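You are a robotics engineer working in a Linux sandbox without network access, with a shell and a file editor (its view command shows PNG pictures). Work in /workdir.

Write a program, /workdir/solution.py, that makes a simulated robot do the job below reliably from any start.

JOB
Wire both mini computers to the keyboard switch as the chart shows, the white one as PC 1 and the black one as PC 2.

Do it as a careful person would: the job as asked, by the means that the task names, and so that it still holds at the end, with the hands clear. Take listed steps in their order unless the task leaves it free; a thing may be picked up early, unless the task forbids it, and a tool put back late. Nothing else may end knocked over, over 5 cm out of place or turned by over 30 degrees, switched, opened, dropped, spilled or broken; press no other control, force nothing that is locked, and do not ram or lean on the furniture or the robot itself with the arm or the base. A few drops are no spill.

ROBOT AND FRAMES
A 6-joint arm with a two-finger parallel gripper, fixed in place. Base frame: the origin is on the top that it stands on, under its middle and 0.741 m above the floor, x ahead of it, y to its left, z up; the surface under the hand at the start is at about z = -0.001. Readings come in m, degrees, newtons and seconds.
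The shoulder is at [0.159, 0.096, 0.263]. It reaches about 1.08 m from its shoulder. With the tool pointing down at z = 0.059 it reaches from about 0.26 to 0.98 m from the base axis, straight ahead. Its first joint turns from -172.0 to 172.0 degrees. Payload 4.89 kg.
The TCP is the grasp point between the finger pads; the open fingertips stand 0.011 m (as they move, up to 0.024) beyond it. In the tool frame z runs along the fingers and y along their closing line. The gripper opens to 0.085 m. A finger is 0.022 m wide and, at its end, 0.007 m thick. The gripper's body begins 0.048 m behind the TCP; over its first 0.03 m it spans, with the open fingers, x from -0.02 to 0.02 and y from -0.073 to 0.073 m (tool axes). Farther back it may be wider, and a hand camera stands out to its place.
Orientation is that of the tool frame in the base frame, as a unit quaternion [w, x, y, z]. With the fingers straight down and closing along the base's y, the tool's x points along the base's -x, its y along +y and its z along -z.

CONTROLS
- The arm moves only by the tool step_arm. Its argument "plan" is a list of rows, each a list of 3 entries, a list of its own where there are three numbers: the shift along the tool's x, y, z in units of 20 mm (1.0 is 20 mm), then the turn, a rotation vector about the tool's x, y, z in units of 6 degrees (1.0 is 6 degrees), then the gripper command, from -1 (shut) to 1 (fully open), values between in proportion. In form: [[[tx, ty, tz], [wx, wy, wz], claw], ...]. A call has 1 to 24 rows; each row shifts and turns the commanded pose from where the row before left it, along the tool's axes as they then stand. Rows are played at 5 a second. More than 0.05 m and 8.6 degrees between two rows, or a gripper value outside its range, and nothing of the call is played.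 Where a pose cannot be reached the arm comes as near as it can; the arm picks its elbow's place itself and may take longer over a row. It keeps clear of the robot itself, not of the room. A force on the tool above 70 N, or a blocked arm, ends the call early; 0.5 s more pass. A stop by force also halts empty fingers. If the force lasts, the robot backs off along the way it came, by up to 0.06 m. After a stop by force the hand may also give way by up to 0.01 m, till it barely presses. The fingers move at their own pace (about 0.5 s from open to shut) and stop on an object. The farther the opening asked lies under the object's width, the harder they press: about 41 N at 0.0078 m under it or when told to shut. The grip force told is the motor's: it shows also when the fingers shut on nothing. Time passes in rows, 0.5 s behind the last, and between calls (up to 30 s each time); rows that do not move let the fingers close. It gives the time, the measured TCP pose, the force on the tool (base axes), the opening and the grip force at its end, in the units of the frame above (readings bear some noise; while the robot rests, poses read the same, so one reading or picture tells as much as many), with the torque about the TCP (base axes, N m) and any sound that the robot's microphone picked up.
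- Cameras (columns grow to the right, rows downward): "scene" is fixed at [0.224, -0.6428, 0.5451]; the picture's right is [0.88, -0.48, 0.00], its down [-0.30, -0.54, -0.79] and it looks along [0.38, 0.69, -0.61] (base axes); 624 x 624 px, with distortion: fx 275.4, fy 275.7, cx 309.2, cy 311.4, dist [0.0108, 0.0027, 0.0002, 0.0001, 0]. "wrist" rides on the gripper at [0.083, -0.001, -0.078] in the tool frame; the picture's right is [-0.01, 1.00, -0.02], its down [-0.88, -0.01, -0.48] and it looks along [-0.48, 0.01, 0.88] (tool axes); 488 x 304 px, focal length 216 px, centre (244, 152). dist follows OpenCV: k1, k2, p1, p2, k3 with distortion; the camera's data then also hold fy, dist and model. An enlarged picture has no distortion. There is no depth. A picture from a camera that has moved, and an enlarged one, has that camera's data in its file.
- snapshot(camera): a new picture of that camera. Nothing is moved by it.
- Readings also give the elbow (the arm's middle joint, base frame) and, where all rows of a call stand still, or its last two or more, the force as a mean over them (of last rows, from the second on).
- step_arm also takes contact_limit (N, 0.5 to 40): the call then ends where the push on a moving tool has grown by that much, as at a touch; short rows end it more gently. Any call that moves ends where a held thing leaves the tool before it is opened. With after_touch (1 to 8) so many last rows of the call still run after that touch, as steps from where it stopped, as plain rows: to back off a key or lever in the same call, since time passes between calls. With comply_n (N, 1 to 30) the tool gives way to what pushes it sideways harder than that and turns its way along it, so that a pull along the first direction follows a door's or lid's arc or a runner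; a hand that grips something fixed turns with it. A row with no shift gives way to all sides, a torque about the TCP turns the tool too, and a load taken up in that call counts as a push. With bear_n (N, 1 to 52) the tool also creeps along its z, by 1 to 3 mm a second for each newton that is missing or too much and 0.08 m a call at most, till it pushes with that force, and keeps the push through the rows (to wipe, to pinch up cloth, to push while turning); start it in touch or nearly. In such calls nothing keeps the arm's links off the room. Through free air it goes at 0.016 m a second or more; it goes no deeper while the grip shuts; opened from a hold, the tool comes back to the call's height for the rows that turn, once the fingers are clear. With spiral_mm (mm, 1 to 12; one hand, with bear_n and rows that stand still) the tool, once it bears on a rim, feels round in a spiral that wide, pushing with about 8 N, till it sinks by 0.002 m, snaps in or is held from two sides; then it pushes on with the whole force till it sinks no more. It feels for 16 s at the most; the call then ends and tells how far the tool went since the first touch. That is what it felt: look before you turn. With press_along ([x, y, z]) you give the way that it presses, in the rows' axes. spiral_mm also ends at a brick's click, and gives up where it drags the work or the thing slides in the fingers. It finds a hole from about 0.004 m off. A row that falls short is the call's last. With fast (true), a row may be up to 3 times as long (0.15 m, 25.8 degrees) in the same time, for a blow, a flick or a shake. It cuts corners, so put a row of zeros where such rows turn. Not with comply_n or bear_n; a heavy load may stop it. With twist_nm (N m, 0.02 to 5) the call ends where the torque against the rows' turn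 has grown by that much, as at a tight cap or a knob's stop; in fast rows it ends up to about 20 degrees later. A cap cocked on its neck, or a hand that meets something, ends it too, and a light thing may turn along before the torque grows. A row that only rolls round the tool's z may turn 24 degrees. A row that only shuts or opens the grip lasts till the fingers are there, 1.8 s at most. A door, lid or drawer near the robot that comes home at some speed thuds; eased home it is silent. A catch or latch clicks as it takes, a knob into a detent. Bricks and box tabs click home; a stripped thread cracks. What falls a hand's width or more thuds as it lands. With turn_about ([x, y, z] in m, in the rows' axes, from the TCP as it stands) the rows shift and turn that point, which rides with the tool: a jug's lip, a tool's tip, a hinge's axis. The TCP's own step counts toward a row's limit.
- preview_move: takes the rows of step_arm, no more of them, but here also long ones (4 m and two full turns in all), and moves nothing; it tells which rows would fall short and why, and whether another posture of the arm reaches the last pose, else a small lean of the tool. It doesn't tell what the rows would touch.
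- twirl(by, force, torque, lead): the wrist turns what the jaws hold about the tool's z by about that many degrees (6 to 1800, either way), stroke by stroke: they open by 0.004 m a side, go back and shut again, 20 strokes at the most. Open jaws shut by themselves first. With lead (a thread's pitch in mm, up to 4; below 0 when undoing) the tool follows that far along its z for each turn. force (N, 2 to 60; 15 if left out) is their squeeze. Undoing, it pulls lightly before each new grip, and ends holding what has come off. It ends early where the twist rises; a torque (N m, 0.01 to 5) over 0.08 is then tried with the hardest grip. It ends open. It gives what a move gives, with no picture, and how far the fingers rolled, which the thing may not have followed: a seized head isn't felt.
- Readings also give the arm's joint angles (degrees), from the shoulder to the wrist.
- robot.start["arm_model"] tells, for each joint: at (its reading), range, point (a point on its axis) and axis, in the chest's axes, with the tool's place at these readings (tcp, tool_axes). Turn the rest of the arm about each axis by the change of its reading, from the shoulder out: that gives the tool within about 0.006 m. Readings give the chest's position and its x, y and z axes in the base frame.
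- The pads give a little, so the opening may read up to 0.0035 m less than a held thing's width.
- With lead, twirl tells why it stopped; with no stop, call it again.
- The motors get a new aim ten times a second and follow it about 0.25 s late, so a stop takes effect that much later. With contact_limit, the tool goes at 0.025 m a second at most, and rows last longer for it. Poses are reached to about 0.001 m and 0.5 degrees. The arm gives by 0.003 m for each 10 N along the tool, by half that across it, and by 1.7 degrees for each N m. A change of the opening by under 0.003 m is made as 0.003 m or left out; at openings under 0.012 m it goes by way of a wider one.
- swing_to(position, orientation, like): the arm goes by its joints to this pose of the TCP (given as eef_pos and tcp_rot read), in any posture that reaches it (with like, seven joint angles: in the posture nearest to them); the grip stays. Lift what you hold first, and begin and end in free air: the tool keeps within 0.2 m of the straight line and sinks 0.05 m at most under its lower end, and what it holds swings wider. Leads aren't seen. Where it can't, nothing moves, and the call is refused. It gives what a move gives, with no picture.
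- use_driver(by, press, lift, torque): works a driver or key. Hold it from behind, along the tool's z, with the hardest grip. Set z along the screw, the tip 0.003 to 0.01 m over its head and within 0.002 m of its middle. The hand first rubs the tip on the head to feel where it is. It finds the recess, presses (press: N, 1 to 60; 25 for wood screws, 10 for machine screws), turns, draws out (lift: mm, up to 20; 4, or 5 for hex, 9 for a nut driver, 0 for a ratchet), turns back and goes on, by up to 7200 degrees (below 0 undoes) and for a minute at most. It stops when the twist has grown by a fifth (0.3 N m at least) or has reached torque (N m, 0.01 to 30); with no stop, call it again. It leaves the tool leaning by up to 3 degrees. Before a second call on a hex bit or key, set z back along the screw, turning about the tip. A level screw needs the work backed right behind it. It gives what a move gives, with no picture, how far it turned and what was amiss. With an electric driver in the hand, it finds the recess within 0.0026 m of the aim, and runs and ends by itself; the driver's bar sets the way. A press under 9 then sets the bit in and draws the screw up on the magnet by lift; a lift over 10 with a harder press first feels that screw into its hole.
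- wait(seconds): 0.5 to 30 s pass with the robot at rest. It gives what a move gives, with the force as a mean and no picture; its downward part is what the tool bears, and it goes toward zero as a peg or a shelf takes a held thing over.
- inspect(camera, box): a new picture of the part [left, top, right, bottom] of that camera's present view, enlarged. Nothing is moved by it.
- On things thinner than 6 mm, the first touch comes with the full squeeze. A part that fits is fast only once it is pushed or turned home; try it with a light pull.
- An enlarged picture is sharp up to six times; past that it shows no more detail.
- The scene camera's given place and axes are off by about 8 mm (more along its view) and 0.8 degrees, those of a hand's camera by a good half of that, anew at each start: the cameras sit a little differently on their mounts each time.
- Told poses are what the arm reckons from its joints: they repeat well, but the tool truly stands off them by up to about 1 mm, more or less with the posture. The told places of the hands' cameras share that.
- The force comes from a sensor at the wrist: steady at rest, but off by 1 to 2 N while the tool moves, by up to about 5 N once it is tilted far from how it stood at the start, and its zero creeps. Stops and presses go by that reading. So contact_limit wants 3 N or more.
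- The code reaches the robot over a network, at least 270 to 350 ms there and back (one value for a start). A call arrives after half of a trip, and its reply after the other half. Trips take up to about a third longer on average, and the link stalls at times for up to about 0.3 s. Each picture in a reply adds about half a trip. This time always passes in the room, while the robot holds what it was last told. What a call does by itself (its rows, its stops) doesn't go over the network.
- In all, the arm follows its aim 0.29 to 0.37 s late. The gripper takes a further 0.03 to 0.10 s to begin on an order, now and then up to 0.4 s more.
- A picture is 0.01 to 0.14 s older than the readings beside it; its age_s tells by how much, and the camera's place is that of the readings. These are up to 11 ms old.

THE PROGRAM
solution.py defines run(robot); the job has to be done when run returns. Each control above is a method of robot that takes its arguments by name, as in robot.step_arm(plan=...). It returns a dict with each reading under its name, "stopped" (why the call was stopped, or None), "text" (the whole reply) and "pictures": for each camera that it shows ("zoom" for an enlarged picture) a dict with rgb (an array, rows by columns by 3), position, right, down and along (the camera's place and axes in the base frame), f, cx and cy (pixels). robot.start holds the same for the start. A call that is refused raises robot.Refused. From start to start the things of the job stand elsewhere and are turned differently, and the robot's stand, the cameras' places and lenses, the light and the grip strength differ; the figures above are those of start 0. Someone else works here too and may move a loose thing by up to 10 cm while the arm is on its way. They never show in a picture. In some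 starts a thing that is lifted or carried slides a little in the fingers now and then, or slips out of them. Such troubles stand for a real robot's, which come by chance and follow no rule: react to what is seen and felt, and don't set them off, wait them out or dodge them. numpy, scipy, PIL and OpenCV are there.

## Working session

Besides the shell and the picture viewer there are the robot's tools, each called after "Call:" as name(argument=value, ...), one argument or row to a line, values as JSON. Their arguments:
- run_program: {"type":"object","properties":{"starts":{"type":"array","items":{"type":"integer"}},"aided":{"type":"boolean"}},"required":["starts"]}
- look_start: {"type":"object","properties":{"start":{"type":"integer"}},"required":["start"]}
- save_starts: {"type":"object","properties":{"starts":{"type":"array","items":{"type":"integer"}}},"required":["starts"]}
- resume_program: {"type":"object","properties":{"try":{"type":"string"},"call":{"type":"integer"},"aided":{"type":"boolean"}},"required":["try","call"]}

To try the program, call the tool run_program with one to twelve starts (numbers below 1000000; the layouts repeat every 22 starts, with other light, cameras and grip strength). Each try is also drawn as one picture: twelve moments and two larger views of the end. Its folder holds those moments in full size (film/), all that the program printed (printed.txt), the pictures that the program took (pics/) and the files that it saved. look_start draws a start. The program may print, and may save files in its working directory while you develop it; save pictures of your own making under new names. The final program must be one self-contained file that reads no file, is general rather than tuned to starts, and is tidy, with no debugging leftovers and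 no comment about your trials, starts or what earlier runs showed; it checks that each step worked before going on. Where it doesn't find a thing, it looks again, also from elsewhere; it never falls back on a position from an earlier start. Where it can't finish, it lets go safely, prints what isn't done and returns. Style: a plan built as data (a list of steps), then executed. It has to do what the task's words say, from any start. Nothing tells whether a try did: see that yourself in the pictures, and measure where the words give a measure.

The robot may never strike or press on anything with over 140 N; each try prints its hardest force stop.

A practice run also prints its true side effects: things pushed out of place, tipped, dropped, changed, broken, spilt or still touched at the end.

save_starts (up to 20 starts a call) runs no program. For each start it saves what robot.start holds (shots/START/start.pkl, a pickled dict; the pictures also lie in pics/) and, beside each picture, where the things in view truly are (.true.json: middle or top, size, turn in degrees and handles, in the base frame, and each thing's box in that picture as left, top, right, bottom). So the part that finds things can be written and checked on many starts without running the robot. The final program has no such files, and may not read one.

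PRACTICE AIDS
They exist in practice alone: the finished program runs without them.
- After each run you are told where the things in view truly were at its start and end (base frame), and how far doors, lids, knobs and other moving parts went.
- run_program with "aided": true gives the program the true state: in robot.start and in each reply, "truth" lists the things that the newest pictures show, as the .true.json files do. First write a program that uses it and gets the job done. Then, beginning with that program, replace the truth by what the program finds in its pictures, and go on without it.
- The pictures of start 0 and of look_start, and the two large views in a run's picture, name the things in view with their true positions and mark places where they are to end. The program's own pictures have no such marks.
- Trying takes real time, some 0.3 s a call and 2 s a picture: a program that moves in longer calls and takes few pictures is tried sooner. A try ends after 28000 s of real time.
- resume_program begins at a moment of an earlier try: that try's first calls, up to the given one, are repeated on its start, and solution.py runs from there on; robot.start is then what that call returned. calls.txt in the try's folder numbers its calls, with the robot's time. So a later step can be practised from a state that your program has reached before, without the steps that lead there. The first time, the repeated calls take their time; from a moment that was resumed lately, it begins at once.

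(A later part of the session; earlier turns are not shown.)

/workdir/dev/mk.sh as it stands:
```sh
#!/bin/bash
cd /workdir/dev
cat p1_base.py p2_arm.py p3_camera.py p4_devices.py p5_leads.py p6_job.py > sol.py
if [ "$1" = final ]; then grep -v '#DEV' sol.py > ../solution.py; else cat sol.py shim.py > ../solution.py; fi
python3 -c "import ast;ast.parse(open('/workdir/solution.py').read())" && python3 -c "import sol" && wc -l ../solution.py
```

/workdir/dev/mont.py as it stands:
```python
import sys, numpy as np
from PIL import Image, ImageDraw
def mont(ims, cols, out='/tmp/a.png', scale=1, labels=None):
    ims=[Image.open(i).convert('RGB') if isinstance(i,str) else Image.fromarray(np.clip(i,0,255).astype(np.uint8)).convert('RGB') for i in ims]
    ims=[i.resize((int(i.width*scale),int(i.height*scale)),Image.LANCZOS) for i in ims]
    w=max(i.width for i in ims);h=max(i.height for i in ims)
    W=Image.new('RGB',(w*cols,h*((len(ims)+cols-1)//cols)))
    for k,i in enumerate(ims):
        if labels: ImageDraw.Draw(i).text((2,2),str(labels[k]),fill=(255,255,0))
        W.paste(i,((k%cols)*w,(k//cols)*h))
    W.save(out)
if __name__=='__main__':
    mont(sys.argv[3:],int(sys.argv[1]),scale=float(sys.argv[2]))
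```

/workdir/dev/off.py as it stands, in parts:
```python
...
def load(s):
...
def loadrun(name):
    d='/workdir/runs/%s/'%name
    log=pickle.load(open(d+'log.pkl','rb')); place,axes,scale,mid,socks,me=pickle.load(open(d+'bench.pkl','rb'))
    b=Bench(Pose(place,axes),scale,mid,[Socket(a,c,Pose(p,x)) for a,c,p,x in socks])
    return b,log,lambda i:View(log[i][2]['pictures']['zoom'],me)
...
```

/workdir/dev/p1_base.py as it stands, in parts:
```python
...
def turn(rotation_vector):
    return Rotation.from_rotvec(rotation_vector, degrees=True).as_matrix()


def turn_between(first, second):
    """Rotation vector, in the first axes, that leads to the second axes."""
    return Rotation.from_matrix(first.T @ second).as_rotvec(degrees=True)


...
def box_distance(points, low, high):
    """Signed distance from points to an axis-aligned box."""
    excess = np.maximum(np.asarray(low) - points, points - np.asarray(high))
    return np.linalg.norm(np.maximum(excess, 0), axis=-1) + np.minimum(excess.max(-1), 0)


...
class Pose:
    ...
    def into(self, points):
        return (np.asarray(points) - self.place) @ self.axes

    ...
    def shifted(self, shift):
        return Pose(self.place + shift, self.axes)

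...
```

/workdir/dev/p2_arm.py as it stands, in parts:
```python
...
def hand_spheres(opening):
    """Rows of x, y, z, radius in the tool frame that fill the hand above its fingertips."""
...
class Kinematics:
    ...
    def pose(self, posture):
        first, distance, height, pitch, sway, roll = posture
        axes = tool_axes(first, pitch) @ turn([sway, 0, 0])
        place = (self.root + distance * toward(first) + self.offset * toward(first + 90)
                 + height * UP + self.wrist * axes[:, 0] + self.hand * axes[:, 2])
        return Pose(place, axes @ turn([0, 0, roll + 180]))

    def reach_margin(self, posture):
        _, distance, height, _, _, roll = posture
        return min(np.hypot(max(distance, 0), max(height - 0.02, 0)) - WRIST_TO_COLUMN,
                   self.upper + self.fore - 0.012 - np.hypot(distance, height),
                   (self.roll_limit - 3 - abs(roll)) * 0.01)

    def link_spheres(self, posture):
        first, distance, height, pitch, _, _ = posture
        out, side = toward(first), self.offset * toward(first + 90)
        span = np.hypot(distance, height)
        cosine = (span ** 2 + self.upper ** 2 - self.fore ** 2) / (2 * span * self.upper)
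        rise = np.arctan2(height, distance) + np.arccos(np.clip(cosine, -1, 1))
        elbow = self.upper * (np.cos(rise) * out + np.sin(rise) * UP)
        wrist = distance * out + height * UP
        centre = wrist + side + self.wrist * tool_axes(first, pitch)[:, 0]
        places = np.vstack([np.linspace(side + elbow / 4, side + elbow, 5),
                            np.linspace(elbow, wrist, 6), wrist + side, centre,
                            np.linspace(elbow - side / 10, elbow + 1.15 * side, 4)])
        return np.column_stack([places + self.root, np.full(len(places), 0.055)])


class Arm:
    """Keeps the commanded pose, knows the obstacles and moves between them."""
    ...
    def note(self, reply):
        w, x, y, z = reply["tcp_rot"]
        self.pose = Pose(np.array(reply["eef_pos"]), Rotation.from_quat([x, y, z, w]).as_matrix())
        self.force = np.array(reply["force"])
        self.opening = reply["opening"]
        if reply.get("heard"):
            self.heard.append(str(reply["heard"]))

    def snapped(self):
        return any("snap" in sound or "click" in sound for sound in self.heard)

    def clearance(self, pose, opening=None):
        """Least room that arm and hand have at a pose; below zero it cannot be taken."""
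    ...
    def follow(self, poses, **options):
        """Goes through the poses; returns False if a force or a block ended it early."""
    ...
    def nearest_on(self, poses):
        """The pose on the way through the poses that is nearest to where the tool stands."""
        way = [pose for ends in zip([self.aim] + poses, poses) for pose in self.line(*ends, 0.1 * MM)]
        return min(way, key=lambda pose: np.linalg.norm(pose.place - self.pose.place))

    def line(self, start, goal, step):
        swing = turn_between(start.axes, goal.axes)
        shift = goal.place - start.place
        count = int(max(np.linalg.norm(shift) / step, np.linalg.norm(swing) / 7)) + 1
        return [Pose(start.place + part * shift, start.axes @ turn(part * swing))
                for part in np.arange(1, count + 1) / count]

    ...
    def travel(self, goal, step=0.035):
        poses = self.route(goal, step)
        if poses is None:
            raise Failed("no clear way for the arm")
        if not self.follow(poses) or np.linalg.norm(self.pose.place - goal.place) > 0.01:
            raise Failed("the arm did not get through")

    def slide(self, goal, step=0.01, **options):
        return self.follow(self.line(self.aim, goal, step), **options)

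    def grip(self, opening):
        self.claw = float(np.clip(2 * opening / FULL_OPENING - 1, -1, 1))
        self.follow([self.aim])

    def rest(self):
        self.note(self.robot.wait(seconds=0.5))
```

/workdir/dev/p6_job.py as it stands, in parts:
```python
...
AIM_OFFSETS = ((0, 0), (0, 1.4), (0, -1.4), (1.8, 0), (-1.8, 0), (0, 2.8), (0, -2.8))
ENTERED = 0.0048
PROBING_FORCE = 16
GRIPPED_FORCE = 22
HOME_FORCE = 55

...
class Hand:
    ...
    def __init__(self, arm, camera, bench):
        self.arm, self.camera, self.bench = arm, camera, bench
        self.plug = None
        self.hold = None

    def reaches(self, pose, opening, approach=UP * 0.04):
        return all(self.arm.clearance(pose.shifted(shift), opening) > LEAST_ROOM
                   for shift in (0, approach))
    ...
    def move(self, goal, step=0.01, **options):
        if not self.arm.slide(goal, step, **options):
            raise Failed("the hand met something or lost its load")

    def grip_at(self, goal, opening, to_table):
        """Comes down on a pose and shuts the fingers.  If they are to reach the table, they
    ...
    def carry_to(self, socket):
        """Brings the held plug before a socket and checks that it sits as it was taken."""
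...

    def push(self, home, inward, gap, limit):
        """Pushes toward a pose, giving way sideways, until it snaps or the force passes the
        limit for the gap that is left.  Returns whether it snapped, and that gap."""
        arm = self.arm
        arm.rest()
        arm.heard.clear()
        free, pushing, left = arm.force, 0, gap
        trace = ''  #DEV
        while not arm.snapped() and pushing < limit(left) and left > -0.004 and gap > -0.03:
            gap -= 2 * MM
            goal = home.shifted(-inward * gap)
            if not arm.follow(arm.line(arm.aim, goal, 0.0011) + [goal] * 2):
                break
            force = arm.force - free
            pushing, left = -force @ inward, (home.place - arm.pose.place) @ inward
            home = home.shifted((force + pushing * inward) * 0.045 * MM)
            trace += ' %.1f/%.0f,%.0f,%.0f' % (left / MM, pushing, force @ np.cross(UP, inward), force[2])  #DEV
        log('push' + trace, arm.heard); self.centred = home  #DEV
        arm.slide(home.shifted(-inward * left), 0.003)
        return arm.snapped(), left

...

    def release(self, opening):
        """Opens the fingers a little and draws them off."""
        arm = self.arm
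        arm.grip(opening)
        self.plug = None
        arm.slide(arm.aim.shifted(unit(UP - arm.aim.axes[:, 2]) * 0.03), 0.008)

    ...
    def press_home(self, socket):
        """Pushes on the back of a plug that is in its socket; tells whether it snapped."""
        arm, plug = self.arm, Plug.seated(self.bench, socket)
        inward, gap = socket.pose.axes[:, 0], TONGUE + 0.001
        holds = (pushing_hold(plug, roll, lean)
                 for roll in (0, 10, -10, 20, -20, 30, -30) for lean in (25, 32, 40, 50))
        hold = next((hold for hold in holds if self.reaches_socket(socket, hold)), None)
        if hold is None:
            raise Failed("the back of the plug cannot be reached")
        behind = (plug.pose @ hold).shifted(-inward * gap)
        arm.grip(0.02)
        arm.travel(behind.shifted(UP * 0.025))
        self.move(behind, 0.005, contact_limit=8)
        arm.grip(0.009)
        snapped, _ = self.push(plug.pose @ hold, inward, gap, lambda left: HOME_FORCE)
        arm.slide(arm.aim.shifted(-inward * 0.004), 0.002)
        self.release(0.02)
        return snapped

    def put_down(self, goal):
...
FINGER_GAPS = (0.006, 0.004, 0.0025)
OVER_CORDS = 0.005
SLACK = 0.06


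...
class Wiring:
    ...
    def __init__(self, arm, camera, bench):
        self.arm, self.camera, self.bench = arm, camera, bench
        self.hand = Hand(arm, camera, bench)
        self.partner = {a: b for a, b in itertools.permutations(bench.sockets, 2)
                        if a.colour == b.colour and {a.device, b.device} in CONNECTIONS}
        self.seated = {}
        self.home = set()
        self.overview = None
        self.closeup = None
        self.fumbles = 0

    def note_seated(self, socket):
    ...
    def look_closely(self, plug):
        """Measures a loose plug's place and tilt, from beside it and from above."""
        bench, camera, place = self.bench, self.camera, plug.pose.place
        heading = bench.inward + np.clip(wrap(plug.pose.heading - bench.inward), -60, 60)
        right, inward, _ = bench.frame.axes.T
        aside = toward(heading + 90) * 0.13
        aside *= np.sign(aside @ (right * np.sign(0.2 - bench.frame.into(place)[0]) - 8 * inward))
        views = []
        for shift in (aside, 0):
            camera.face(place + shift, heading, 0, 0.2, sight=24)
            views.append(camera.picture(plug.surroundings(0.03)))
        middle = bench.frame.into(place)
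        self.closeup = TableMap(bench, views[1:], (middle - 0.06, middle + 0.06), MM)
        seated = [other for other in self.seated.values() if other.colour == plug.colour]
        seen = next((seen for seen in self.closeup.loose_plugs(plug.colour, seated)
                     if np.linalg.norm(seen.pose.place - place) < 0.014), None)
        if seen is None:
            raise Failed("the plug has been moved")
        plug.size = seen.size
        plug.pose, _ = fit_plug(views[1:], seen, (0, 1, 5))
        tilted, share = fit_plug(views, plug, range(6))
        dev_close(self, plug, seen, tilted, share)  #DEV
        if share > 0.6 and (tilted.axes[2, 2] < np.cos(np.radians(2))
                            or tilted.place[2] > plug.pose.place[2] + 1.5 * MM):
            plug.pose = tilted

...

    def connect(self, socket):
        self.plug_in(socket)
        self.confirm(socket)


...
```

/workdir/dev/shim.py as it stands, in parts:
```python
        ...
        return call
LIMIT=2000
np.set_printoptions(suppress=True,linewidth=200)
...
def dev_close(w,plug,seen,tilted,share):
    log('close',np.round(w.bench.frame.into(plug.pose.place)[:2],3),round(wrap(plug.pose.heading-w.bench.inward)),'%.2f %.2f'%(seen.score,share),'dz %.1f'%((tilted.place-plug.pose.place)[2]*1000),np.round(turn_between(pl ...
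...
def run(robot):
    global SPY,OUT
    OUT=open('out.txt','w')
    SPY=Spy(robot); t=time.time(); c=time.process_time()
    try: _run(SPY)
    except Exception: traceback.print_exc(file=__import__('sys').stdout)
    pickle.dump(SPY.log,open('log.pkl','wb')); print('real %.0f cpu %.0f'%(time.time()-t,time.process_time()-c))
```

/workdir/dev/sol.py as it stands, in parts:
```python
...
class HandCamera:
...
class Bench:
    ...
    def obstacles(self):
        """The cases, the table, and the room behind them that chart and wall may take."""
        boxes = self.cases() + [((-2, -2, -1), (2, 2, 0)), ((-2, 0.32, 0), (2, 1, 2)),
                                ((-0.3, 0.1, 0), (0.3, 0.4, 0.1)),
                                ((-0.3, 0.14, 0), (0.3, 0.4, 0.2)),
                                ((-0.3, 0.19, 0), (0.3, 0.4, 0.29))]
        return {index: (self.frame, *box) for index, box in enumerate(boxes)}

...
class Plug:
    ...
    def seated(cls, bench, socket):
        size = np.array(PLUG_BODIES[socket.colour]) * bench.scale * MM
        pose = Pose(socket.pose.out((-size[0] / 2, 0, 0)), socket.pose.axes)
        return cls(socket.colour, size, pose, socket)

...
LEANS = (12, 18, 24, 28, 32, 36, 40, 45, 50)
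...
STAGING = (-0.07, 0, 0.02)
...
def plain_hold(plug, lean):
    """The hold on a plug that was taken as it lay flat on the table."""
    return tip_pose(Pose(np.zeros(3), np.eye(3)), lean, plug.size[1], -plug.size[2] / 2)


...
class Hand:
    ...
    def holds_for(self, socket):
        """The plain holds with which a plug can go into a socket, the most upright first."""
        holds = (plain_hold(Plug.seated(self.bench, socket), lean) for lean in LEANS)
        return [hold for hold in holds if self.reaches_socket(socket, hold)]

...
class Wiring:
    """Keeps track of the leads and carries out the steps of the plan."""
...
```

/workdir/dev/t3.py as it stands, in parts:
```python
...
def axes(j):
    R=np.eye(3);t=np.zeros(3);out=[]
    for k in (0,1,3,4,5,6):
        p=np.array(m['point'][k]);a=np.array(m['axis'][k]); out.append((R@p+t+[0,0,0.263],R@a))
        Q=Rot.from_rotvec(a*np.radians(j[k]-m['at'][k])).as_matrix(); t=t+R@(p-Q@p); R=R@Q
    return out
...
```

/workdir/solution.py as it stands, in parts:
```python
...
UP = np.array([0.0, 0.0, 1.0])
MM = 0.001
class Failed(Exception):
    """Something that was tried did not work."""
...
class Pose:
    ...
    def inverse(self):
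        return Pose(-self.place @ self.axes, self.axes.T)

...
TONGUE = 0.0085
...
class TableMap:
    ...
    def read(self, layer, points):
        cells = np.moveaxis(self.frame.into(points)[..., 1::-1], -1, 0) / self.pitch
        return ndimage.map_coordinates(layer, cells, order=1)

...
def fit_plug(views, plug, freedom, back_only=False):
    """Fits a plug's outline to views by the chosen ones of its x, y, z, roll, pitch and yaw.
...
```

```bash
cd /workdir/dev && cat > q.py <<'E'
from off import *
b,log,V=loadrun('014_start0')
class R: start=log[0][2]
arm=Arm(R)
prev=np.zeros(3)
for i,(n,k,o) in enumerate(log[:320]):
    if n!='step_arm': continue
    poses=[];p=arm.aim
    for t,w,c in k['plan']:
        p=p@Pose(np.array(t)*0.02,turn(np.array(w)*6)); poses.append(p)
    arm.note(o)
    if o['stopped']: arm.aim=arm.pose if 'measured' in o['stopped'] else arm.nearest_on(poses)
    else: arm.aim=poses[-1]
    d=(arm.pose.place-arm.aim.place)*1000
    if (o['stopped'] or np.linalg.norm(o['force'])<2) and i>70: print(i,len(poses),np.round(d,1),np.round(turn_between(arm.aim.axes,arm.pose.axes),1),k.get('contact_limit',''),(o['stopped'] or '')[:300])
E
python3 q.py | cut -c1-360
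```

```text
71 1 [-0.8  1.1 -0.6] [ 0.1  0.  -0.3]  
73 1 [-0.8  1.1 -0.6] [ 0.1  0.  -0.3]  
76 11 [-0.5  0.8 -0.4] [-0.   0.1  0.1]  
79 4 [-0.2  0.2 -0.2] [-0.4  0.1  0.1]  
82 1 [-0.3  0.2 -0.2] [-0.   0.1  0.1]  
83 2 [-1.1  0.6 -0.2] [-0.1 -0.1 -0.1]  
84 20 [-1.1  0.5 -0. ] [-0.   0.  -0.2] 4 stopped in row 16: the force on the tool changed by as much as was asked; the commanded pose now lies on the row's line, as far along as the tool got
85 1 [-1.   0.9 -0.4] [-0.   0.  -0.2]  
86 1 [-1.   0.9 -0.4] [-0.   0.  -0.2]  
89 6 [-1.1  0.8  0.1] [ 0.   0.1 -0.2]  
90 6 [-0.9  1.1  0. ] [ 0.  -0.1 -0.1]  
93 7 [-0.9  1.   0.1] [-0.   0.  -0.1]  
94 4 [-1.1  0.2 -0.1] [-0.   0.  -0.1]  
96 4 [-1.2  0.5 -0.2] [-0.   0.  -0.1]  
104 1 [-1.2  0.3  0.6] [ 0.1 -0.1  0.2]  
105 4 [-1.6  0.6  0.4] [ 0.1 -0.1  0.2]  
106 1 [-1.6  0.6  0.4] [ 0.1 -0.1  0.2]  
107 5 [-0.9  0.6  0.5] [-0.1 -0.2 -0.4]  
108 7 [-0.8  0.4  0.3] [-0.1 -0.1 -0.5] 8 
110 15 [-1.7  0.9  0.4] [ 0.1  0.  -0.1]  
111 6 [-1.4  1.5  0.8] [0.1 0.1 0.1]  
114 10 [-1.6  1.   0.2] [ 0.3  0.1 -0. ]  
117 7 [-1.3  1.3  1. ] [ 0.3  0.1 -0. ]  
118 4 [-1.   1.5  0.9] [ 0.3  0.1 -0. ]  
126 4 [-1.3  1.3  0.7] [-0.1  0.1 -0. ]  
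127 2 [-1.1  1.1  0.6] [-0.1  0.1 -0. ]  
129 4 [-1.3  1.   0.5] [-0.1 -0.1 -0.1]  
135 4 [-1.6  1.3  1.1] [-0.1  0.  -0.1]  
136 2 [-1.6  1.1  1.2] [-0.1  0.  -0.1]  
138 4 [-1.6  1.1  1.3] [-0.1  0.  -0.1]  
144 4 [-1.4  0.7  1.1] [-0. -0. -0.]  
145 2 [-1.4  0.8  0.6] [-0. -0. -0.]  
147 4 [-1.1  1.   0.6] [-0. -0. -0.]  
153 4 [-1.   1.1  1.3] [-0. -0. -0.]  
154 2 [-1.3  0.7  0.6] [-0. -0. -0.]  
164 1 [-0.7  1.2  0.9] [ 0.3 -0.  -0.3]  
165 4 [-1.2  1.5  0.7] [ 0.2 -0.1 -0.3]  
166 4 [-1.3  0.6  0.7] [ 0.1  0.2 -0.3]  
169 13 [-0.4  2.2  1.2] [ 0.   0.1 -0.2]  
171 1 [-0.   1.9  0.8] [ 0.1  0.  -0.2]  
174 12 [-0.1  1.9  0.7] [ 0.1 -0.  -0.1]  
177 4 [-0.4  1.7  0.8] [-0.1  0.   0.1]  
180 1 [-0.2  1.7  0.8] [ 0.1  0.  -0. ]  
181 2 [-0.7  1.5  1.3] [-0.2  0.  -0.1]  
182 20 [-0.7  1.4 -0. ] [-0.2  0.  -0.1] 4 stopped in row 18: the force on the tool changed by as much as was asked; the commanded pose now lies on the row's line, as far along as the tool got
183 1 [-0.6  1.5 -0.2] [-0.2  0.  -0.1]  
184 1 [-0.6  1.4 -0.2] [-0.2  0.  -0.1]  
187 6 [-0.4  1.6  0.1] [ 0.1  0.2 -0.1]  
188 3 [-0.3  1.6  0.3] [ 0.3 -0.2 -0.2]  
191 2 [-0.9  1.9  0.2] [-0.3  0.  -0.2]  
192 8 [-0.6  1.5 -0. ] [-0.3  0.  -0.2] 4 stopped in row 8: the force on the tool changed by as much as was asked; the commanded pose now lies on the row's line, as far along as the tool got
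193 1 [-0.6  1.6 -0. ] [-0.3  0.  -0.2]  
194 4 [-0.3  2.  -0.1] [-0.3  0.  -0.2]  
195 1 [-0.2  1.4 -0.1] [-0. -0. -0.]  
196 1 [-0.2  1.4 -0.1] [-0. -0. -0.]  
197 9 [-0.9  1.8  0.8] [-0. -0. -0.]  
198 11 [-0.5  2.9  0.6] [ 0.1 -0.2 -0.3]  
200 1 [-0.5  2.9  0.4] [ 0.2 -0.1 -0.4]  
203 12 [-0.5  2.9  0.4] [-0.  -0.  -0.2]  
206 4 [-0.8  2.1  0.3] [-0.2  0.  -0.3]  
209 1 [-0.6  2.   0.4] [-0.1  0.1 -0.1]  
210 2 [-0.9  1.3  0.7] [ 0.   0.2 -0.3]  
211 20 [-1.   1.8  0. ] [ 0.  -0.1 -0.4] 4 stopped in row 20: the force on the tool changed by as much as was asked; the commanded pose now lies on the row's line, as far along as the tool got
212 1 [-1.2  1.9 -0.3] [ 0.  -0.1 -0.4]  
213 1 [-1.2  1.9 -0.3] [ 0.  -0.1 -0.4]  
216 6 [-0.6  1.7 -0.6] [ 0.  -0.1 -0.4]  
217 1 [-1.   2.1 -0.6] [ 0.  -0.1 -0.2]  
220 7 [-0.7  1.9 -0.6] [ 0.  -0.2 -0.1]  
221 4 [-1.   2.2 -0.6] [ 0.  -0.2 -0.1]  
228 4 [-0.6  2.4 -0.3] [ 0.  -0.1 -0.2]  
229 2 [-1.3  1.8 -0.6] [ 0.  -0.2 -0.1]  
236 4 [-1.   1.7  0.1] [ 0.  -0.1 -0.2]  
237 2 [-0.9  2.1  0.3] [ 0.  -0.1 -0.2]  
245 5 [-1.2  2.4  0.4] [ 0.1 -0.2 -0.2]  
246 2 [-1.2  1.6  0.1] [ 0.  -0.1 -0.2]  
252 4 [-0.8  2.4  0.6] [ 0.  -0.1 -0.2]  
253 2 [-1.3  2.   0.9] [ 0.1 -0.2 -0.1]  
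261 5 [-1.   2.6  0.6] [ 0.  -0.2 -0.1]  
262 2 [-0.7  2.2  0.4] [ 0.  -0.2 -0.1]  
269 4 [-1.   2.7  0.9] [ 0.  -0.1 -0.2]  
270 3 [-0.9  2.3  1.4] [ 0.  -0.1 -0.2]  
277 4 [-1.   2.6  1.2] [ 0.  -0.1 -0.2]  
278 7 [-1.   2.5  1.6] [ 0.  -0.1 -0.2]  
279 2 [-0.7  2.3  1.7] [ 0.  -0.2 -0.1]  
280 8 [-0.7  2.5  1.4] [ 0.  -0.1 -0.2] 4 
281 1 [-0.7  2.5  1.3] [ 0.  -0.2 -0.1]  
282 4 [-0.9  2.1  1.4] [ 0.  -0.2 -0.1]  
283 1 [-0.4  2.7  1.7] [-0. -0. -0.]  
284 1 [-0.5  2.8  1.7] [-0. -0. -0.]  
285 9 [-1.1  2.5  2.5] [-0. -0. -0.]  
286 11 [-0.5  3.4  2.1] [ 0.1 -0.2 -0. ]  
288 1 [-0.4  3.5  2.3] [ 0.1 -0.2 -0. ]  
291 12 [-1.1  3.3  1.9] [ 0.2 -0.1  0. ]  
294 4 [-1.1  2.4  2.4] [-0.2 -0.1  0. ]  
297 1 [-0.9  2.3  2.3] [ 0.  -0.1 -0. ]  
298 2 [-1.4  2.5  1.4] [-0.2 -0.2 -0.2]  
300 1 [-1.8  2.2  1.6] [-0.2 -0.2 -0.2]  
301 1 [-1.8  2.2  1.7] [-0.2 -0.2 -0.2]  
304 6 [-2.1  2.3  1.4] [-0.2 -0.2 -0.2]  
305 2 [-2.   2.6  1.5] [-0.1 -0.1 -0.4]  
308 7 [-1.9  2.3  1. ] [-0.2 -0.2 -0.4]  
309 4 [-1.8  2.3  0.8] [-0.1 -0.1 -0.4]  
316 4 [-1.6  2.4  1.9] [-0.1 -0.1 -0.4]  
```

```bash
cd /workdir/dev && cat > q.py <<'E'
from off import *
import sys
for run in ('014_start0','014_start8'):
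  b,log,V=loadrun(run)
  class R: start=log[0][2]
  for dec in (9,4,3,2):
    arm=Arm(R); out=[]
    for i,(n,k,o) in enumerate(log):
        if n!='step_arm': continue
        poses=[];p=arm.aim
        for t,w,c in k['plan']:
            p=p@Pose(np.round(t,dec)*0.02,turn(np.round(w,dec)*6)); poses.append(p)
        arm.note(o)
        if o['stopped']: arm.aim=arm.pose if 'measured' in o['stopped'] else arm.nearest_on(poses)
        else: arm.aim=poses[-1]
        d=(arm.pose.place-arm.aim.place)*1000
        if np.linalg.norm(o['force'])<2: out.append(np.append(d,turn_between(arm.aim.axes,arm.pose.axes)))
    out=np.array(out); print(dec,np.round(np.sqrt((out**2).mean(0)),2),np.round(out[-5:].mean(0),2))
print(log[300][2]['text'])
E
python3 q.py | cut -c1-660; sed -n 300,304p ../runs/014_start0/calls.txt | cut -c1-300
```

```text
9 [1.34 2.91 2.34 0.14 0.18 0.25] [-1.91  4.67  5.03  0.14 -0.24 -0.35]
4 [1.33 2.91 2.36 0.14 0.18 0.25] [-1.88  4.66  5.02  0.12 -0.24 -0.35]
3 [1.05 2.89 1.93 0.16 0.12 0.23] [-1.51  4.76  4.06  0.09 -0.08 -0.4 ]
2 [2.58 4.18 5.62 0.63 1.18 0.38] [-2.48  3.01 -9.71  0.66 -2.11  0.45]
9 [3.53 2.14 0.83 0.2  0.19 0.13] [-6.1   4.11  1.17  0.24 -0.09  0.2 ]
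4 [3.54 2.14 0.85 0.21 0.19 0.13] [-6.13  4.12  1.21  0.24 -0.1   0.2 ]
3 [3.39 2.33 0.84 0.23 0.25 0.18] [-6.17  4.4   0.93  0.29 -0.09  0.31]
2 [6.23 3.47 3.36 0.39 0.93 0.24] [ 8.67 -6.12 -5.49 -0.68 -1.61  0.05]
time: 472.5
eef_pos: [0.3161, 0.6139, 0.1462]
tcp_rot: [-0.21, 0.188, 0.959, 0.04]
force: [0.5, 0.5, -0.2]
moment: [-0.08, 0.1, 0.05]
opening: 0.0291
gripper_force: 0.2
joint angles: [47.3, 35.0, 0.0, 90.7, 116.3, 67.0, 67.5]
elbow: [0.2201, 0.1839, 0.6108]
joints allow a turn about the tool's z of: [100.0, -240.0]
chest position: [-0.0001, 0.0002, 0.263]
chest axes: [[1.0, -0.0001, 0.0], [0.0001, 1.0, 0.0], [0.0, 0.0, 1.0]]
300 489.4 s step_arm
301 490.9 s step_arm
302 492.2 s wait
303 492.5 s inspect
304 494.9 s step_arm
```

```bash
cd /workdir/dev && cat > plot.py <<'E'
import numpy as np, cv2
def plot(series, out='/tmp/a.png', W=1200, H=220, marks=None):
    ims=[]
    for name,x,ys in series:
        im=np.full((H,W,3),255,np.uint8); x=np.array(x,float); ys=np.array(ys,float).reshape(len(x),-1)
        lo,hi=np.nanmin(ys),np.nanmax(ys); X=lambda v:(40+(v-x.min())/(np.ptp(x)+1e-9)*(W-50)); Y=lambda v:(H-15-(v-lo)/(hi-lo+1e-9)*(H-30))
        cv2.line(im,(0,int(Y(0))),(W,int(Y(0))),(180,180,180))
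        for m in marks or []: cv2.line(im,(int(X(m)),0),(int(X(m)),H),(200,200,200))
        for c,col in zip(ys.T,[(0,0,255),(0,160,0),(255,0,0),(0,0,0),(200,0,200)]):
            for a,b in zip(x,c):
                if np.isfinite(b): cv2.circle(im,(int(X(a)),int(Y(b))),2,col,-1)
        cv2.putText(im,'%s  y %.2f..%.2f x %.0f..%.0f'%(name,lo,hi,x.min(),x.max()),(5,12),0,0.45,(0,0,0)); ims.append(im)
    cv2.imwrite(out,np.vstack(ims))
E
cat > q.py <<'E'
from off import *
from plot import plot
S=[]
for run in ('014_start8',):
    b,log,V=loadrun(run)
    class R: start=log[0][2]
    arm=Arm(R); out=[];xs=[];marks=[]
    for i,(n,k,o) in enumerate(log):
        if n!='step_arm': continue
        poses=[];p=arm.aim
        for t,w,c in k['plan']:
            p=p@Pose(np.array(t)*0.02,turn(np.array(w)*6)); poses.append(p)
        arm.note(o)
        if o['stopped']: arm.aim=arm.pose if 'measured' in o['stopped'] else arm.nearest_on(poses); marks.append(i)
        else: arm.aim=poses[-1]
        d=(arm.pose.place-arm.aim.place)*1000
        if np.linalg.norm(o['force'])<2.5: out.append(np.append(d,arm.aim.axes@turn_between(arm.aim.axes,arm.pose.axes))); xs.append(i)
    out=np.array(out); S+=[(run,xs,out[:,:3]),('rot',xs,out[:,3:])]
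plot(S,marks=marks,H=300)
E
python3 q.py
```

```text
(no output)
```

View /tmp/a.png

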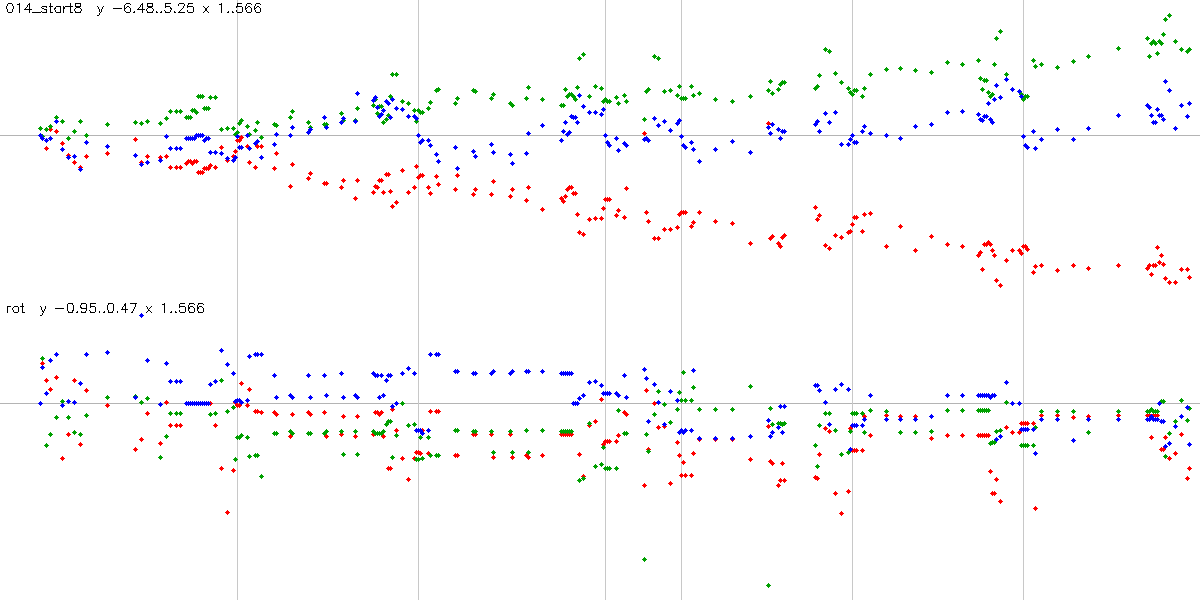

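```bash
cd /workdir/dev && cat > q.py <<'E'
from off import *
from plot import plot
S=[]
for run in ('014_start8','014_start0'):
  b,log,V=loadrun(run)
  class R: start=log[0][2]
  for mode in ('aim','meas','meas_ori'):
    arm=Arm(R); out=[];xs=[];marks=[]
    for i,(n,k,o) in enumerate(log):
        if n=='wait': arm.note(o)
        if n!='step_arm': continue
        poses=[];p=arm.aim; q=Pose(arm.aim.place,arm.pose.axes)
        for t,w,c in k['plan']:
            st=Pose(np.array(t)*0.02,turn(np.array(w)*6))
            p=p@st; q=q@st; poses.append({'aim':p,'meas':Pose(q.place,p.axes),'meas_ori':q}[mode])
        arm.note(o)
        if o['stopped']: arm.aim=arm.pose if 'measured' in o['stopped'] else arm.nearest_on(poses); marks.append(i)
        else: arm.aim=poses[-1]
        d=(arm.pose.place-arm.aim.place)*1000
        if np.linalg.norm(o['force'])<2.5: out.append(np.append(d,arm.aim.axes@turn_between(arm.aim.axes,arm.pose.axes))); xs.append(i)
        if mode=='aim' and run=='014_start8' and 106<=i<=150: print(i,len(poses),np.round(arm.aim.place*1000,2),np.round(arm.pose.place*1000,1),np.round(d,1),o['force'])
    out=np.array(out); print(mode,np.round(np.sqrt((out**2).mean(0)),2),np.round(out[-5:].mean(0),2))
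E
python3 q.py
```

```text
107 7 [282.38 640.36  56.34] [281.  640.6  56. ] [-1.4  0.2 -0.3] [0.4, 0.2, 0.1]
108 4 [272.96 641.53  56.34] [272.5 642.1  56.1] [-0.5  0.6 -0.2] [0.8, -0.1, -0.3]
110 4 [270.97 641.77  56.34] [270.5 641.7  55.4] [-0.5 -0.1 -0.9] [1.6, 0.2, -0.9]
111 4 [268.99 642.04  56.3 ] [269.3 642.5  55.3] [ 0.3  0.5 -1. ] [3.9, -1.3, 0.1]
112 4 [267.   642.26  56.31] [268.  642.3  55.8] [ 1.   0.  -0.5] [6.4, -2.6, -0.5]
113 4 [265.01 642.43  56.29] [267.9 642.2  55.9] [ 2.9 -0.2 -0.4] [11.4, -1.7, -1.4]
114 4 [263.02 642.66  56.23] [267.7 642.3  56.1] [ 4.7 -0.4 -0.1] [17.3, -3.5, -1.8]
115 2 [267.67 642.03  56.16] [267.9 642.3  55.8] [ 0.2  0.3 -0.4] [6.6, -2.7, -1.2]
116 5 [276.91 640.89  56.16] [275.5 641.4  55.8] [-1.4  0.5 -0.4] [0.3, 0.3, -0.4]
117 2 [272.96 641.53  57.74] [272.2 642.   57.8] [-0.8  0.5  0.1] [0.7, 0.0, -0.1]
119 4 [270.97 641.77  57.74] [270.8 642.2  57.6] [-0.2  0.4 -0.1] [2.8, -0.6, 0.1]
120 4 [268.98 642.01  57.75] [270.6 642.2  57.8] [1.6 0.2 0.1] [8.3, -1.6, -0.8]
121 4 [267.   642.23  57.71] [270.5 642.1  58. ] [ 3.5 -0.1  0.3] [13.6, -0.8, -2.2]
122 4 [265.02 642.52  57.62] [270.4 642.1  58.1] [ 5.4 -0.4  0.5] [18.8, -3.5, -0.5]
123 2 [270.36 641.8   57.6 ] [270.7 641.9  57.8] [0.3 0.1 0.2] [5.6, 0.5, -1.2]
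124 4 [276.92 640.99  57.6 ] [274.7 641.8  57.6] [-2.2  0.8 -0. ] [-0.1, 0.0, -0.3]
125 2 [272.96 641.53  54.94] [271.7 642.6  55.3] [-1.3  1.1  0.4] [0.4, 0.0, 0.0]
127 4 [270.97 641.77  54.94] [269.9 642.   55.5] [-1.1  0.2  0.6] [2.9, 0.4, 0.2]
128 4 [268.99 642.05  54.95] [268.9 642.5  55.4] [-0.1  0.5  0.4] [4.4, -0.4, -0.3]
129 4 [267.   642.3   54.94] [268.1 642.3  55.4] [1.1 0.  0.5] [9.2, -1.0, -0.6]
130 4 [265.02 642.54  54.92] [267.9 642.2  55.6] [ 2.9 -0.3  0.7] [14.2, -0.4, 0.7]
131 4 [263.04 642.84  54.95] [267.8 642.2  55.7] [ 4.8 -0.6  0.7] [19.9, -2.3, -0.2]
132 2 [267.81 642.25  54.95] [268.1 642.2  55.4] [ 0.3 -0.1  0.4] [6.7, -2.5, 0.8]
133 5 [276.94 641.12  54.95] [275.1 641.7  55.1] [-1.8  0.6  0.1] [0.2, 0.0, -0.2]
134 2 [272.73 639.74  56.34] [271.1 640.1  56.6] [-1.6  0.4  0.3] [0.5, 0.0, -0.4]
136 4 [270.75 639.99  56.34] [270.2 640.2  56.8] [-0.5  0.2  0.5] [4.0, -1.3, -0.3]
137 4 [268.76 640.2   56.33] [270.1 640.2  57. ] [1.3 0.  0.7] [7.6, -1.5, -1.0]
138 4 [266.77 640.42  56.3 ] [269.9 640.3  57.2] [ 3.1 -0.1  0.9] [13.3, -3.3, -1.7]
139 4 [264.78 640.59  56.23] [269.8 640.2  57.3] [ 5.  -0.4  1.1] [18.6, -2.3, -2.7]
140 2 [269.77 639.97  56.12] [270.1 640.3  57. ] [0.3 0.3 0.9] [5.8, -1.6, -1.2]
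141 4 [276.69 639.11  56.12] [274.6 639.6  56.9] [-2.1  0.5  0.8] [0.0, 0.0, -0.2]
142 2 [273.18 643.32  56.34] [271.1 643.8  56.7] [-2.1  0.5  0.4] [0.3, 0.0, -0.1]
144 4 [271.19 643.56  56.34] [270.8 644.3  56.9] [-0.4  0.7  0.6] [5.3, -1.4, 0.0]
145 4 [269.2  643.78  56.34] [270.7 644.2  57.1] [1.5 0.4 0.8] [10.1, -1.9, -1.1]
146 4 [267.22 643.99  56.3 ] [270.6 644.2  57.2] [3.4 0.2 0.9] [12.7, -1.4, -1.6]
147 4 [265.23 644.25  56.23] [270.6 644.   57.3] [ 5.4 -0.2  1.1] [18.4, -3.4, -2.3]
148 2 [270.54 643.54  56.13] [270.9 644.1  56.9] [0.4 0.6 0.8] [5.9, -1.9, -0.7]
149 4 [277.13 642.73  56.13] [274.9 643.7  56.7] [-2.2  1.   0.6] [-0.1, 0.0, 0.1]
150 2 [272.96 641.53  59.14] [271.  642.2  59.9] [-2.   0.7  0.8] [0.4, 0.3, -0.2]
aim [3.49 2.13 0.82 0.22 0.18 0.13] [-6.1   4.11  1.17 -0.29 -0.07 -0.12]
meas [4.13 2.38 0.51 0.22 0.18 0.13] [-6.99  4.01  0.7  -0.29 -0.07 -0.12]
meas_ori [4.13 2.38 0.51 0.16 0.36 0.12] [-6.99  4.01  0.7   0.04  0.02  0.01]
aim [1.34 2.89 2.34 0.18 0.15 0.24] [-1.91  4.67  5.05 -0.22  0.04  0.39]
meas [1.31 4.03 1.87 0.18 0.15 0.24] [ 0.94  8.59  3.54 -0.22  0.04  0.39]
meas_ori [1.31 4.03 1.87 0.33 0.13 0.12] [ 0.94  8.59  3.54 -0.04 -0.08  0.01]
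```

```bash
cd /workdir/dev && cat >> off.py <<'E'
def why(arm,pose,opening=0.03):
    posture=arm.model.posture(pose); hand=hand_spheres(opening); hand[:,:3]=pose.out(hand[:,:3]); sp=np.vstack([hand,arm.model.link_spheres(posture)])
    r={'reach':arm.model.reach_margin(posture)}
    for k,(f,lo,hi) in arm.obstacles.items():
        d=box_distance(f.into(sp[:,:3]),lo,hi)-sp[:,3]; r[(str(k),int(d.argmin()),len(hand))]=d.min()
    k=min(r,key=r.get); return np.round(posture,2),k,round(r[k]*1000,1),round(arm.clearance(pose,opening)*1000,1)
def rig(run):
    b,log,V=loadrun(run)
    class R: start=log[0][2]
    arm=Arm(R); arm.obstacles.update(b.obstacles()); cam=HandCamera(R,arm)
    return b,log,V,arm,Wiring(arm,cam,b)
E
cat > q.py <<'E'
from off import *
b,log,V,arm,w=rig('014_start8')
print(b.middles)
for s in b.sockets: print(s,np.round(b.frame.into(s.pose.place)*1000,1),len(w.hand.holds_for(s)))
s=b.sockets[-1]; home=Plug.seated(b,s)
for lean in LEANS:
    print(lean,why(arm,home.pose@plain_hold(home,lean)),why(arm,(home.pose@plain_hold(home,lean)).shifted(home.pose.axes@STAGING))[1:])
E
python3 q.py
```

```text
{-1: np.float64(-0.23500000000000001), 0: 0.0, 1: np.float64(0.2345067043330897)}
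the video socket of the white computer [-258.5   -0.2   39.4] 7
the USB socket of the white computer [-211.2   -0.1   39.4] 9
the video socket of PC 1 [-77.   -0.2  39.4] 9
the USB socket of PC 1 [-31.5  -0.2  39.5] 9
the video socket of PC 2 [31.5 -0.3 39.6] 9
the USB socket of PC 2 [76.9 -0.3 39.6] 9
the video socket of the black computer [211.2  -0.   39.7] 2
the USB socket of the black computer [258.6  -0.   39.7] 0
12 (array([58.81,  0.62,  0.04, -4.97, 10.94, 65.39]), ('7', 61, 61), np.float64(0.5), np.float64(0.5)) (('7', 61, 61), np.float64(-2.3), np.float64(-2.3))
18 (array([56.93,  0.63,  0.04, -8.11, 16.12, 62.84]), ('7', 61, 61), np.float64(-2.1), np.float64(-2.1)) (('7', 61, 61), np.float64(-3.8), np.float64(-3.8))
24 (array([ 55.16,   0.63,   0.03, -11.72,  21.09,  60.03]), ('7', 61, 61), np.float64(-4.6), np.float64(-4.6)) (('7', 61, 61), np.float64(-5.0), np.float64(-5.0))
28 (array([ 54.05,   0.64,   0.03, -14.41,  24.27,  58.  ]), ('7', 61, 61), np.float64(-6.1), np.float64(-6.1)) (('7', 61, 61), np.float64(-5.5), np.float64(-5.5))
32 (array([ 53.  ,   0.65,   0.03, -17.32,  27.34,  55.82]), ('7', 61, 61), np.float64(-7.5), np.float64(-7.5)) (('7', 61, 61), np.float64(-6.0), np.float64(-6.0))
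36 (array([ 52.01,   0.65,   0.02, -20.48,  30.28,  53.47]), ('7', 61, 61), np.float64(-8.7), np.float64(-8.7)) (('7', 61, 61), np.float64(-6.2), np.float64(-6.2))
40 (array([ 51.08,   0.66,   0.02, -23.89,  33.09,  50.95]), ('7', 61, 61), np.float64(-9.8), np.float64(-9.8)) (('7', 61, 61), np.float64(-6.2), np.float64(-6.2))
45 (array([ 50.02,   0.67,   0.01, -28.52,  36.41,  47.52]), ('7', 61, 61), np.float64(-10.8), np.float64(-10.8)) (('7', 61, 61), np.float64(-6.1), np.float64(-6.1))
50 (array([ 49.07,   0.68,   0.  , -33.59,  39.5 ,  43.76]), ('7', 61, 61), np.float64(-11.6), np.float64(-11.6)) (('7', 61, 61), np.float64(-5.8), np.float64(-5.8))
```

```bash
cd /workdir/dev && cat > q.py <<'E'
from off import *
for s in range(10):
    d='/workdir/runs/%s_start%d/'%('011' if s in (5,6,8) else '007',s)
    log=pickle.load(open(d+'log.pkl','rb')); place,axes,scale,pts,me=pickle.load(open(d+'bench.pkl','rb'))
    f=Pose(place,axes)
    ts={t['name']:t for n,k,o in log for t in o.get('truth') or [] if 'plug' not in t['name'] and 'lead' not in t['name']}
    print(s,round(scale,3),'base',np.round(f.into(np.zeros(3)),2),[(n,np.round(f.into(t['centre']),3).tolist(),t['size']) for n,t in ts.items()])
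E
python3 q.py
```

```text
0 0.933 base [-0.47  0.07  0.  ] [('wiring chart', [-0.006, 0.237, 0.131], [0.414, 0.19, 0.262])]
1 0.932 base [-0.5   0.08  0.  ] [('wiring chart', [0.003, 0.231, 0.133], [0.42, 0.193, 0.265])]
2 0.935 base [-0.5   0.03 -0.  ] [('wiring chart', [0.035, 0.23, 0.124], [0.397, 0.182, 0.251])]
3 0.932 base [-0.49  0.08  0.01] [('wiring chart', [-0.017, 0.223, 0.137], [0.434, 0.199, 0.274])]
4 0.935 base [-0.49  0.07 -0.  ] [('wiring chart', [-0.098, 0.216, 0.124], [0.397, 0.182, 0.251])]
5 0.974 base [-0.5   0.02  0.  ] [('wiring chart', [-0.055, 0.214, 0.134], [0.426, 0.195, 0.269])]
6 0.977 base [-0.52  0.    0.01] [('wiring chart', [-0.038, 0.232, 0.142], [0.451, 0.207, 0.285])]
7 0.937 base [-0.48  0.1   0.  ] [('wiring chart', [0.089, 0.222, 0.125], [0.402, 0.184, 0.254])]
8 0.982 base [-0.46  0.16  0.01] [('wiring chart', [0.072, 0.233, 0.131], [0.416, 0.191, 0.263])]
9 0.935 base [-0.52  0.09  0.01] [('wiring chart', [-0.042, 0.217, 0.132], [0.42, 0.192, 0.265])]
```

```bash
cd /workdir/dev && python3 mont.py 2 1 ../runs/014_start8/film/04*.png ../runs/014_start0/film/09*.png; python3 -c "
from PIL import Image; print(Image.open('/tmp/a.png').size)"
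```

```text
(1280, 400)
```

View /tmp/a.png

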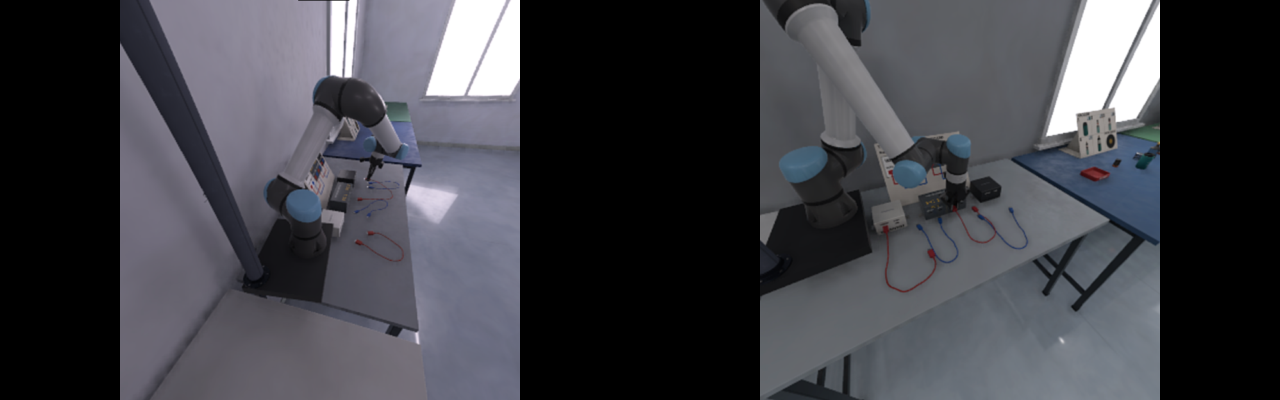

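```bash
cd /workdir/dev && python3 - <<'E'
import re
def sub(f,a,b):
    s=open(f).read(); assert s.count(a)==1,(f,a,s.count(a)); open(f,'w').write(s.replace(a,b))
sub('p2_arm.py','np.linspace(side + elbow / 4, side + elbow, 5)','np.linspace(side + 0.4 * elbow, side + elbow, 5)')
sub('p2_arm.py','''            raise Failed("the arm did not get through")

''','''            raise Failed("the arm did not get through")
        self.settle()

    def settle(self):
        """Moves are relative, so the commanded pose creeps; in free air the reading corrects it."""
        self.aim = Pose(self.aim.place + 0.6 * (self.pose.place - self.aim.place),
                        self.aim.axes @ turn(0.3 * turn_between(self.aim.axes, self.pose.axes)))

''')
sub('p6_job.py','''            raise Failed("the hand met something or lost its load")
''','''            raise Failed("the hand met something or lost its load")
        self.arm.settle()
''')
s=open('p6_job.py').read()
a=s.index('    def push(self'); b=s.index('    def release(self')
s=s[:a]+'''    def tare(self):
        self.arm.rest()
        self.arm.heard.clear()
        self.free_force = self.arm.force

    def push(self, home, inward, gap, limit):
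        """Pushes toward a pose from a gap before it, giving way sideways, until the force
        passes the limit for the gap that is left.  Eases off and returns that gap."""
        arm, pushing, left = self.arm, 0, gap
        trace = ''  #DEV
        while pushing < (SEATING_FORCE if arm.snapped() else limit(left)) and left > -0.004 and gap > -0.03:
            gap -= 2 * MM
            goal = home.shifted(-inward * gap)
            if not arm.follow(arm.line(arm.aim, goal, 0.0012) + [goal] * 2):
                break
            force = arm.force - self.free_force
            pushing, left = -force @ inward, (home.place - arm.pose.place) @ inward
            home = home.shifted((force + pushing * inward) * GIVE_PER_NEWTON)
            trace += ' %.1f/%.0f,%.0f,%.0f' % (left / MM, pushing, force @ np.cross(UP, inward), force[2]) + '*' * arm.snapped()  #DEV
        log('push' + trace)  #DEV
        arm.slide(home.shifted(-inward * (left + MM)), 0.003)
        return left

    def feed(self, socket, aim, gap):
        """Pushes the held plug, with the tool aimed at a pose in the socket's frame.  Gives the
        gap that is left and the aim as the socket has guided it."""
        home, inward = socket.pose @ aim, socket.pose.axes[:, 0]
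        left = self.push(home, inward, gap, lambda left: PROBING_FORCE if left > ENTERED else GRIPPED_FORCE)
        log('  at', np.round(Plug.seated(self.bench, socket).pose.into((self.arm.pose @ self.hold.inverse()).place) / MM, 1))  #DEV
        return left, socket.pose.inverse() @ self.arm.aim.shifted(inward * (left + MM))

    def insert(self, socket):
        """Puts the held plug into a socket, feeling for the hole; tells whether it snapped."""
        arm, inward, gap = self.arm, socket.pose.axes[:, 0], TONGUE + 0.002
        self.carry_to(socket)
        home = socket.pose.inverse() @ Plug.seated(self.bench, socket).pose @ self.hold
        for offset in AIM_OFFSETS:
            aim = home.shifted(np.array((0, *offset)) * MM)
            for before in (gap + 0.005, gap):
                self.move((socket.pose @ aim).shifted(-inward * before), 0.007)
            self.tare()
            left, aim = self.feed(socket, aim, gap)
            if left < IN_MOUTH:
                break
        for twist in AIM_TWISTS:
            if ENTERED < left < IN_MOUTH:
                twisted = Pose(np.zeros(3), turn(twist)) @ aim
                arm.slide((socket.pose @ twisted).shifted(-inward * (left + MM)))
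                left, _ = self.feed(socket, twisted, left + MM)
        if left > ENTERED:
            self.move(arm.aim.shifted(-inward * 0.01), 0.002)
            self.move(socket.pose @ home.shifted(STAGING))
            raise Failed("the plug did not go in")
        self.release(arm.opening + 0.009)
        return arm.snapped()

'''+s[b:]
open('p6_job.py','w').write(s)
sub('p6_job.py','''        snapped, _ = self.push(plug.pose @ hold, inward, gap, lambda left: HOME_FORCE)
        arm.slide(arm.aim.shifted(-inward * 0.004), 0.002)
        self.release(0.02)
        return snapped
''','''        self.tare()
        self.push(plug.pose @ hold, inward, gap, lambda left: HOME_FORCE)
        arm.slide(arm.aim.shifted(-inward * 0.003), 0.002)
        self.release(0.02)
        return arm.snapped()
''')
sub('p6_job.py','''ENTERED = 0.0048
PROBING_FORCE = 16
GRIPPED_FORCE = 22
''','''AIM_TWISTS = ((3, 0, 0), (-3, 0, 0), (0, 3, 0), (0, -3, 0), (6, 0, 0), (-6, 0, 0))
IN_MOUTH = 0.0061
ENTERED = 0.0042
GIVE_PER_NEWTON = 0.045 * MM
PROBING_FORCE = 15
SEATING_FORCE = 15
GRIPPED_FORCE = 24
''')
sub('p6_job.py','''        self.hold = None

''','''        self.hold = None
        self.free_force = np.zeros(3)

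''')
sub('p6_job.py','''        dev_close(self, plug, seen, tilted, share)  #DEV
''','''        dev_close(self, plug, seen, tilted, share)  #DEV
        if abs(turn_between(plug.pose.axes, tilted.axes)[0]) < LEAST_VISIBLE_ROLL:
            tilted, share = fit_plug(views, plug, (0, 1, 2, 4, 5))
''')
sub('p6_job.py','''OVER_CORDS = 0.005
''','''OVER_CORDS = 0.005
LEAST_VISIBLE_ROLL = 7
''')
sub('p6_job.py','''    def connect(self, socket):
''','''    def connect(self, socket):
        if socket is not self.current:
            self.current, self.fumbles = socket, 0
''')
sub('p6_job.py','''        self.closeup = None
''','''        self.closeup = None
        self.current = None
''')
sub('shim.py','''    except Exception: traceback''','''    except SystemError: print('dev limit')
    except Exception: traceback''')
E
./mk.sh; sed -i 's/^LIMIT=2000/LIMIT=1000/' ../solution.py
```

```text
1629 ../solution.py
```

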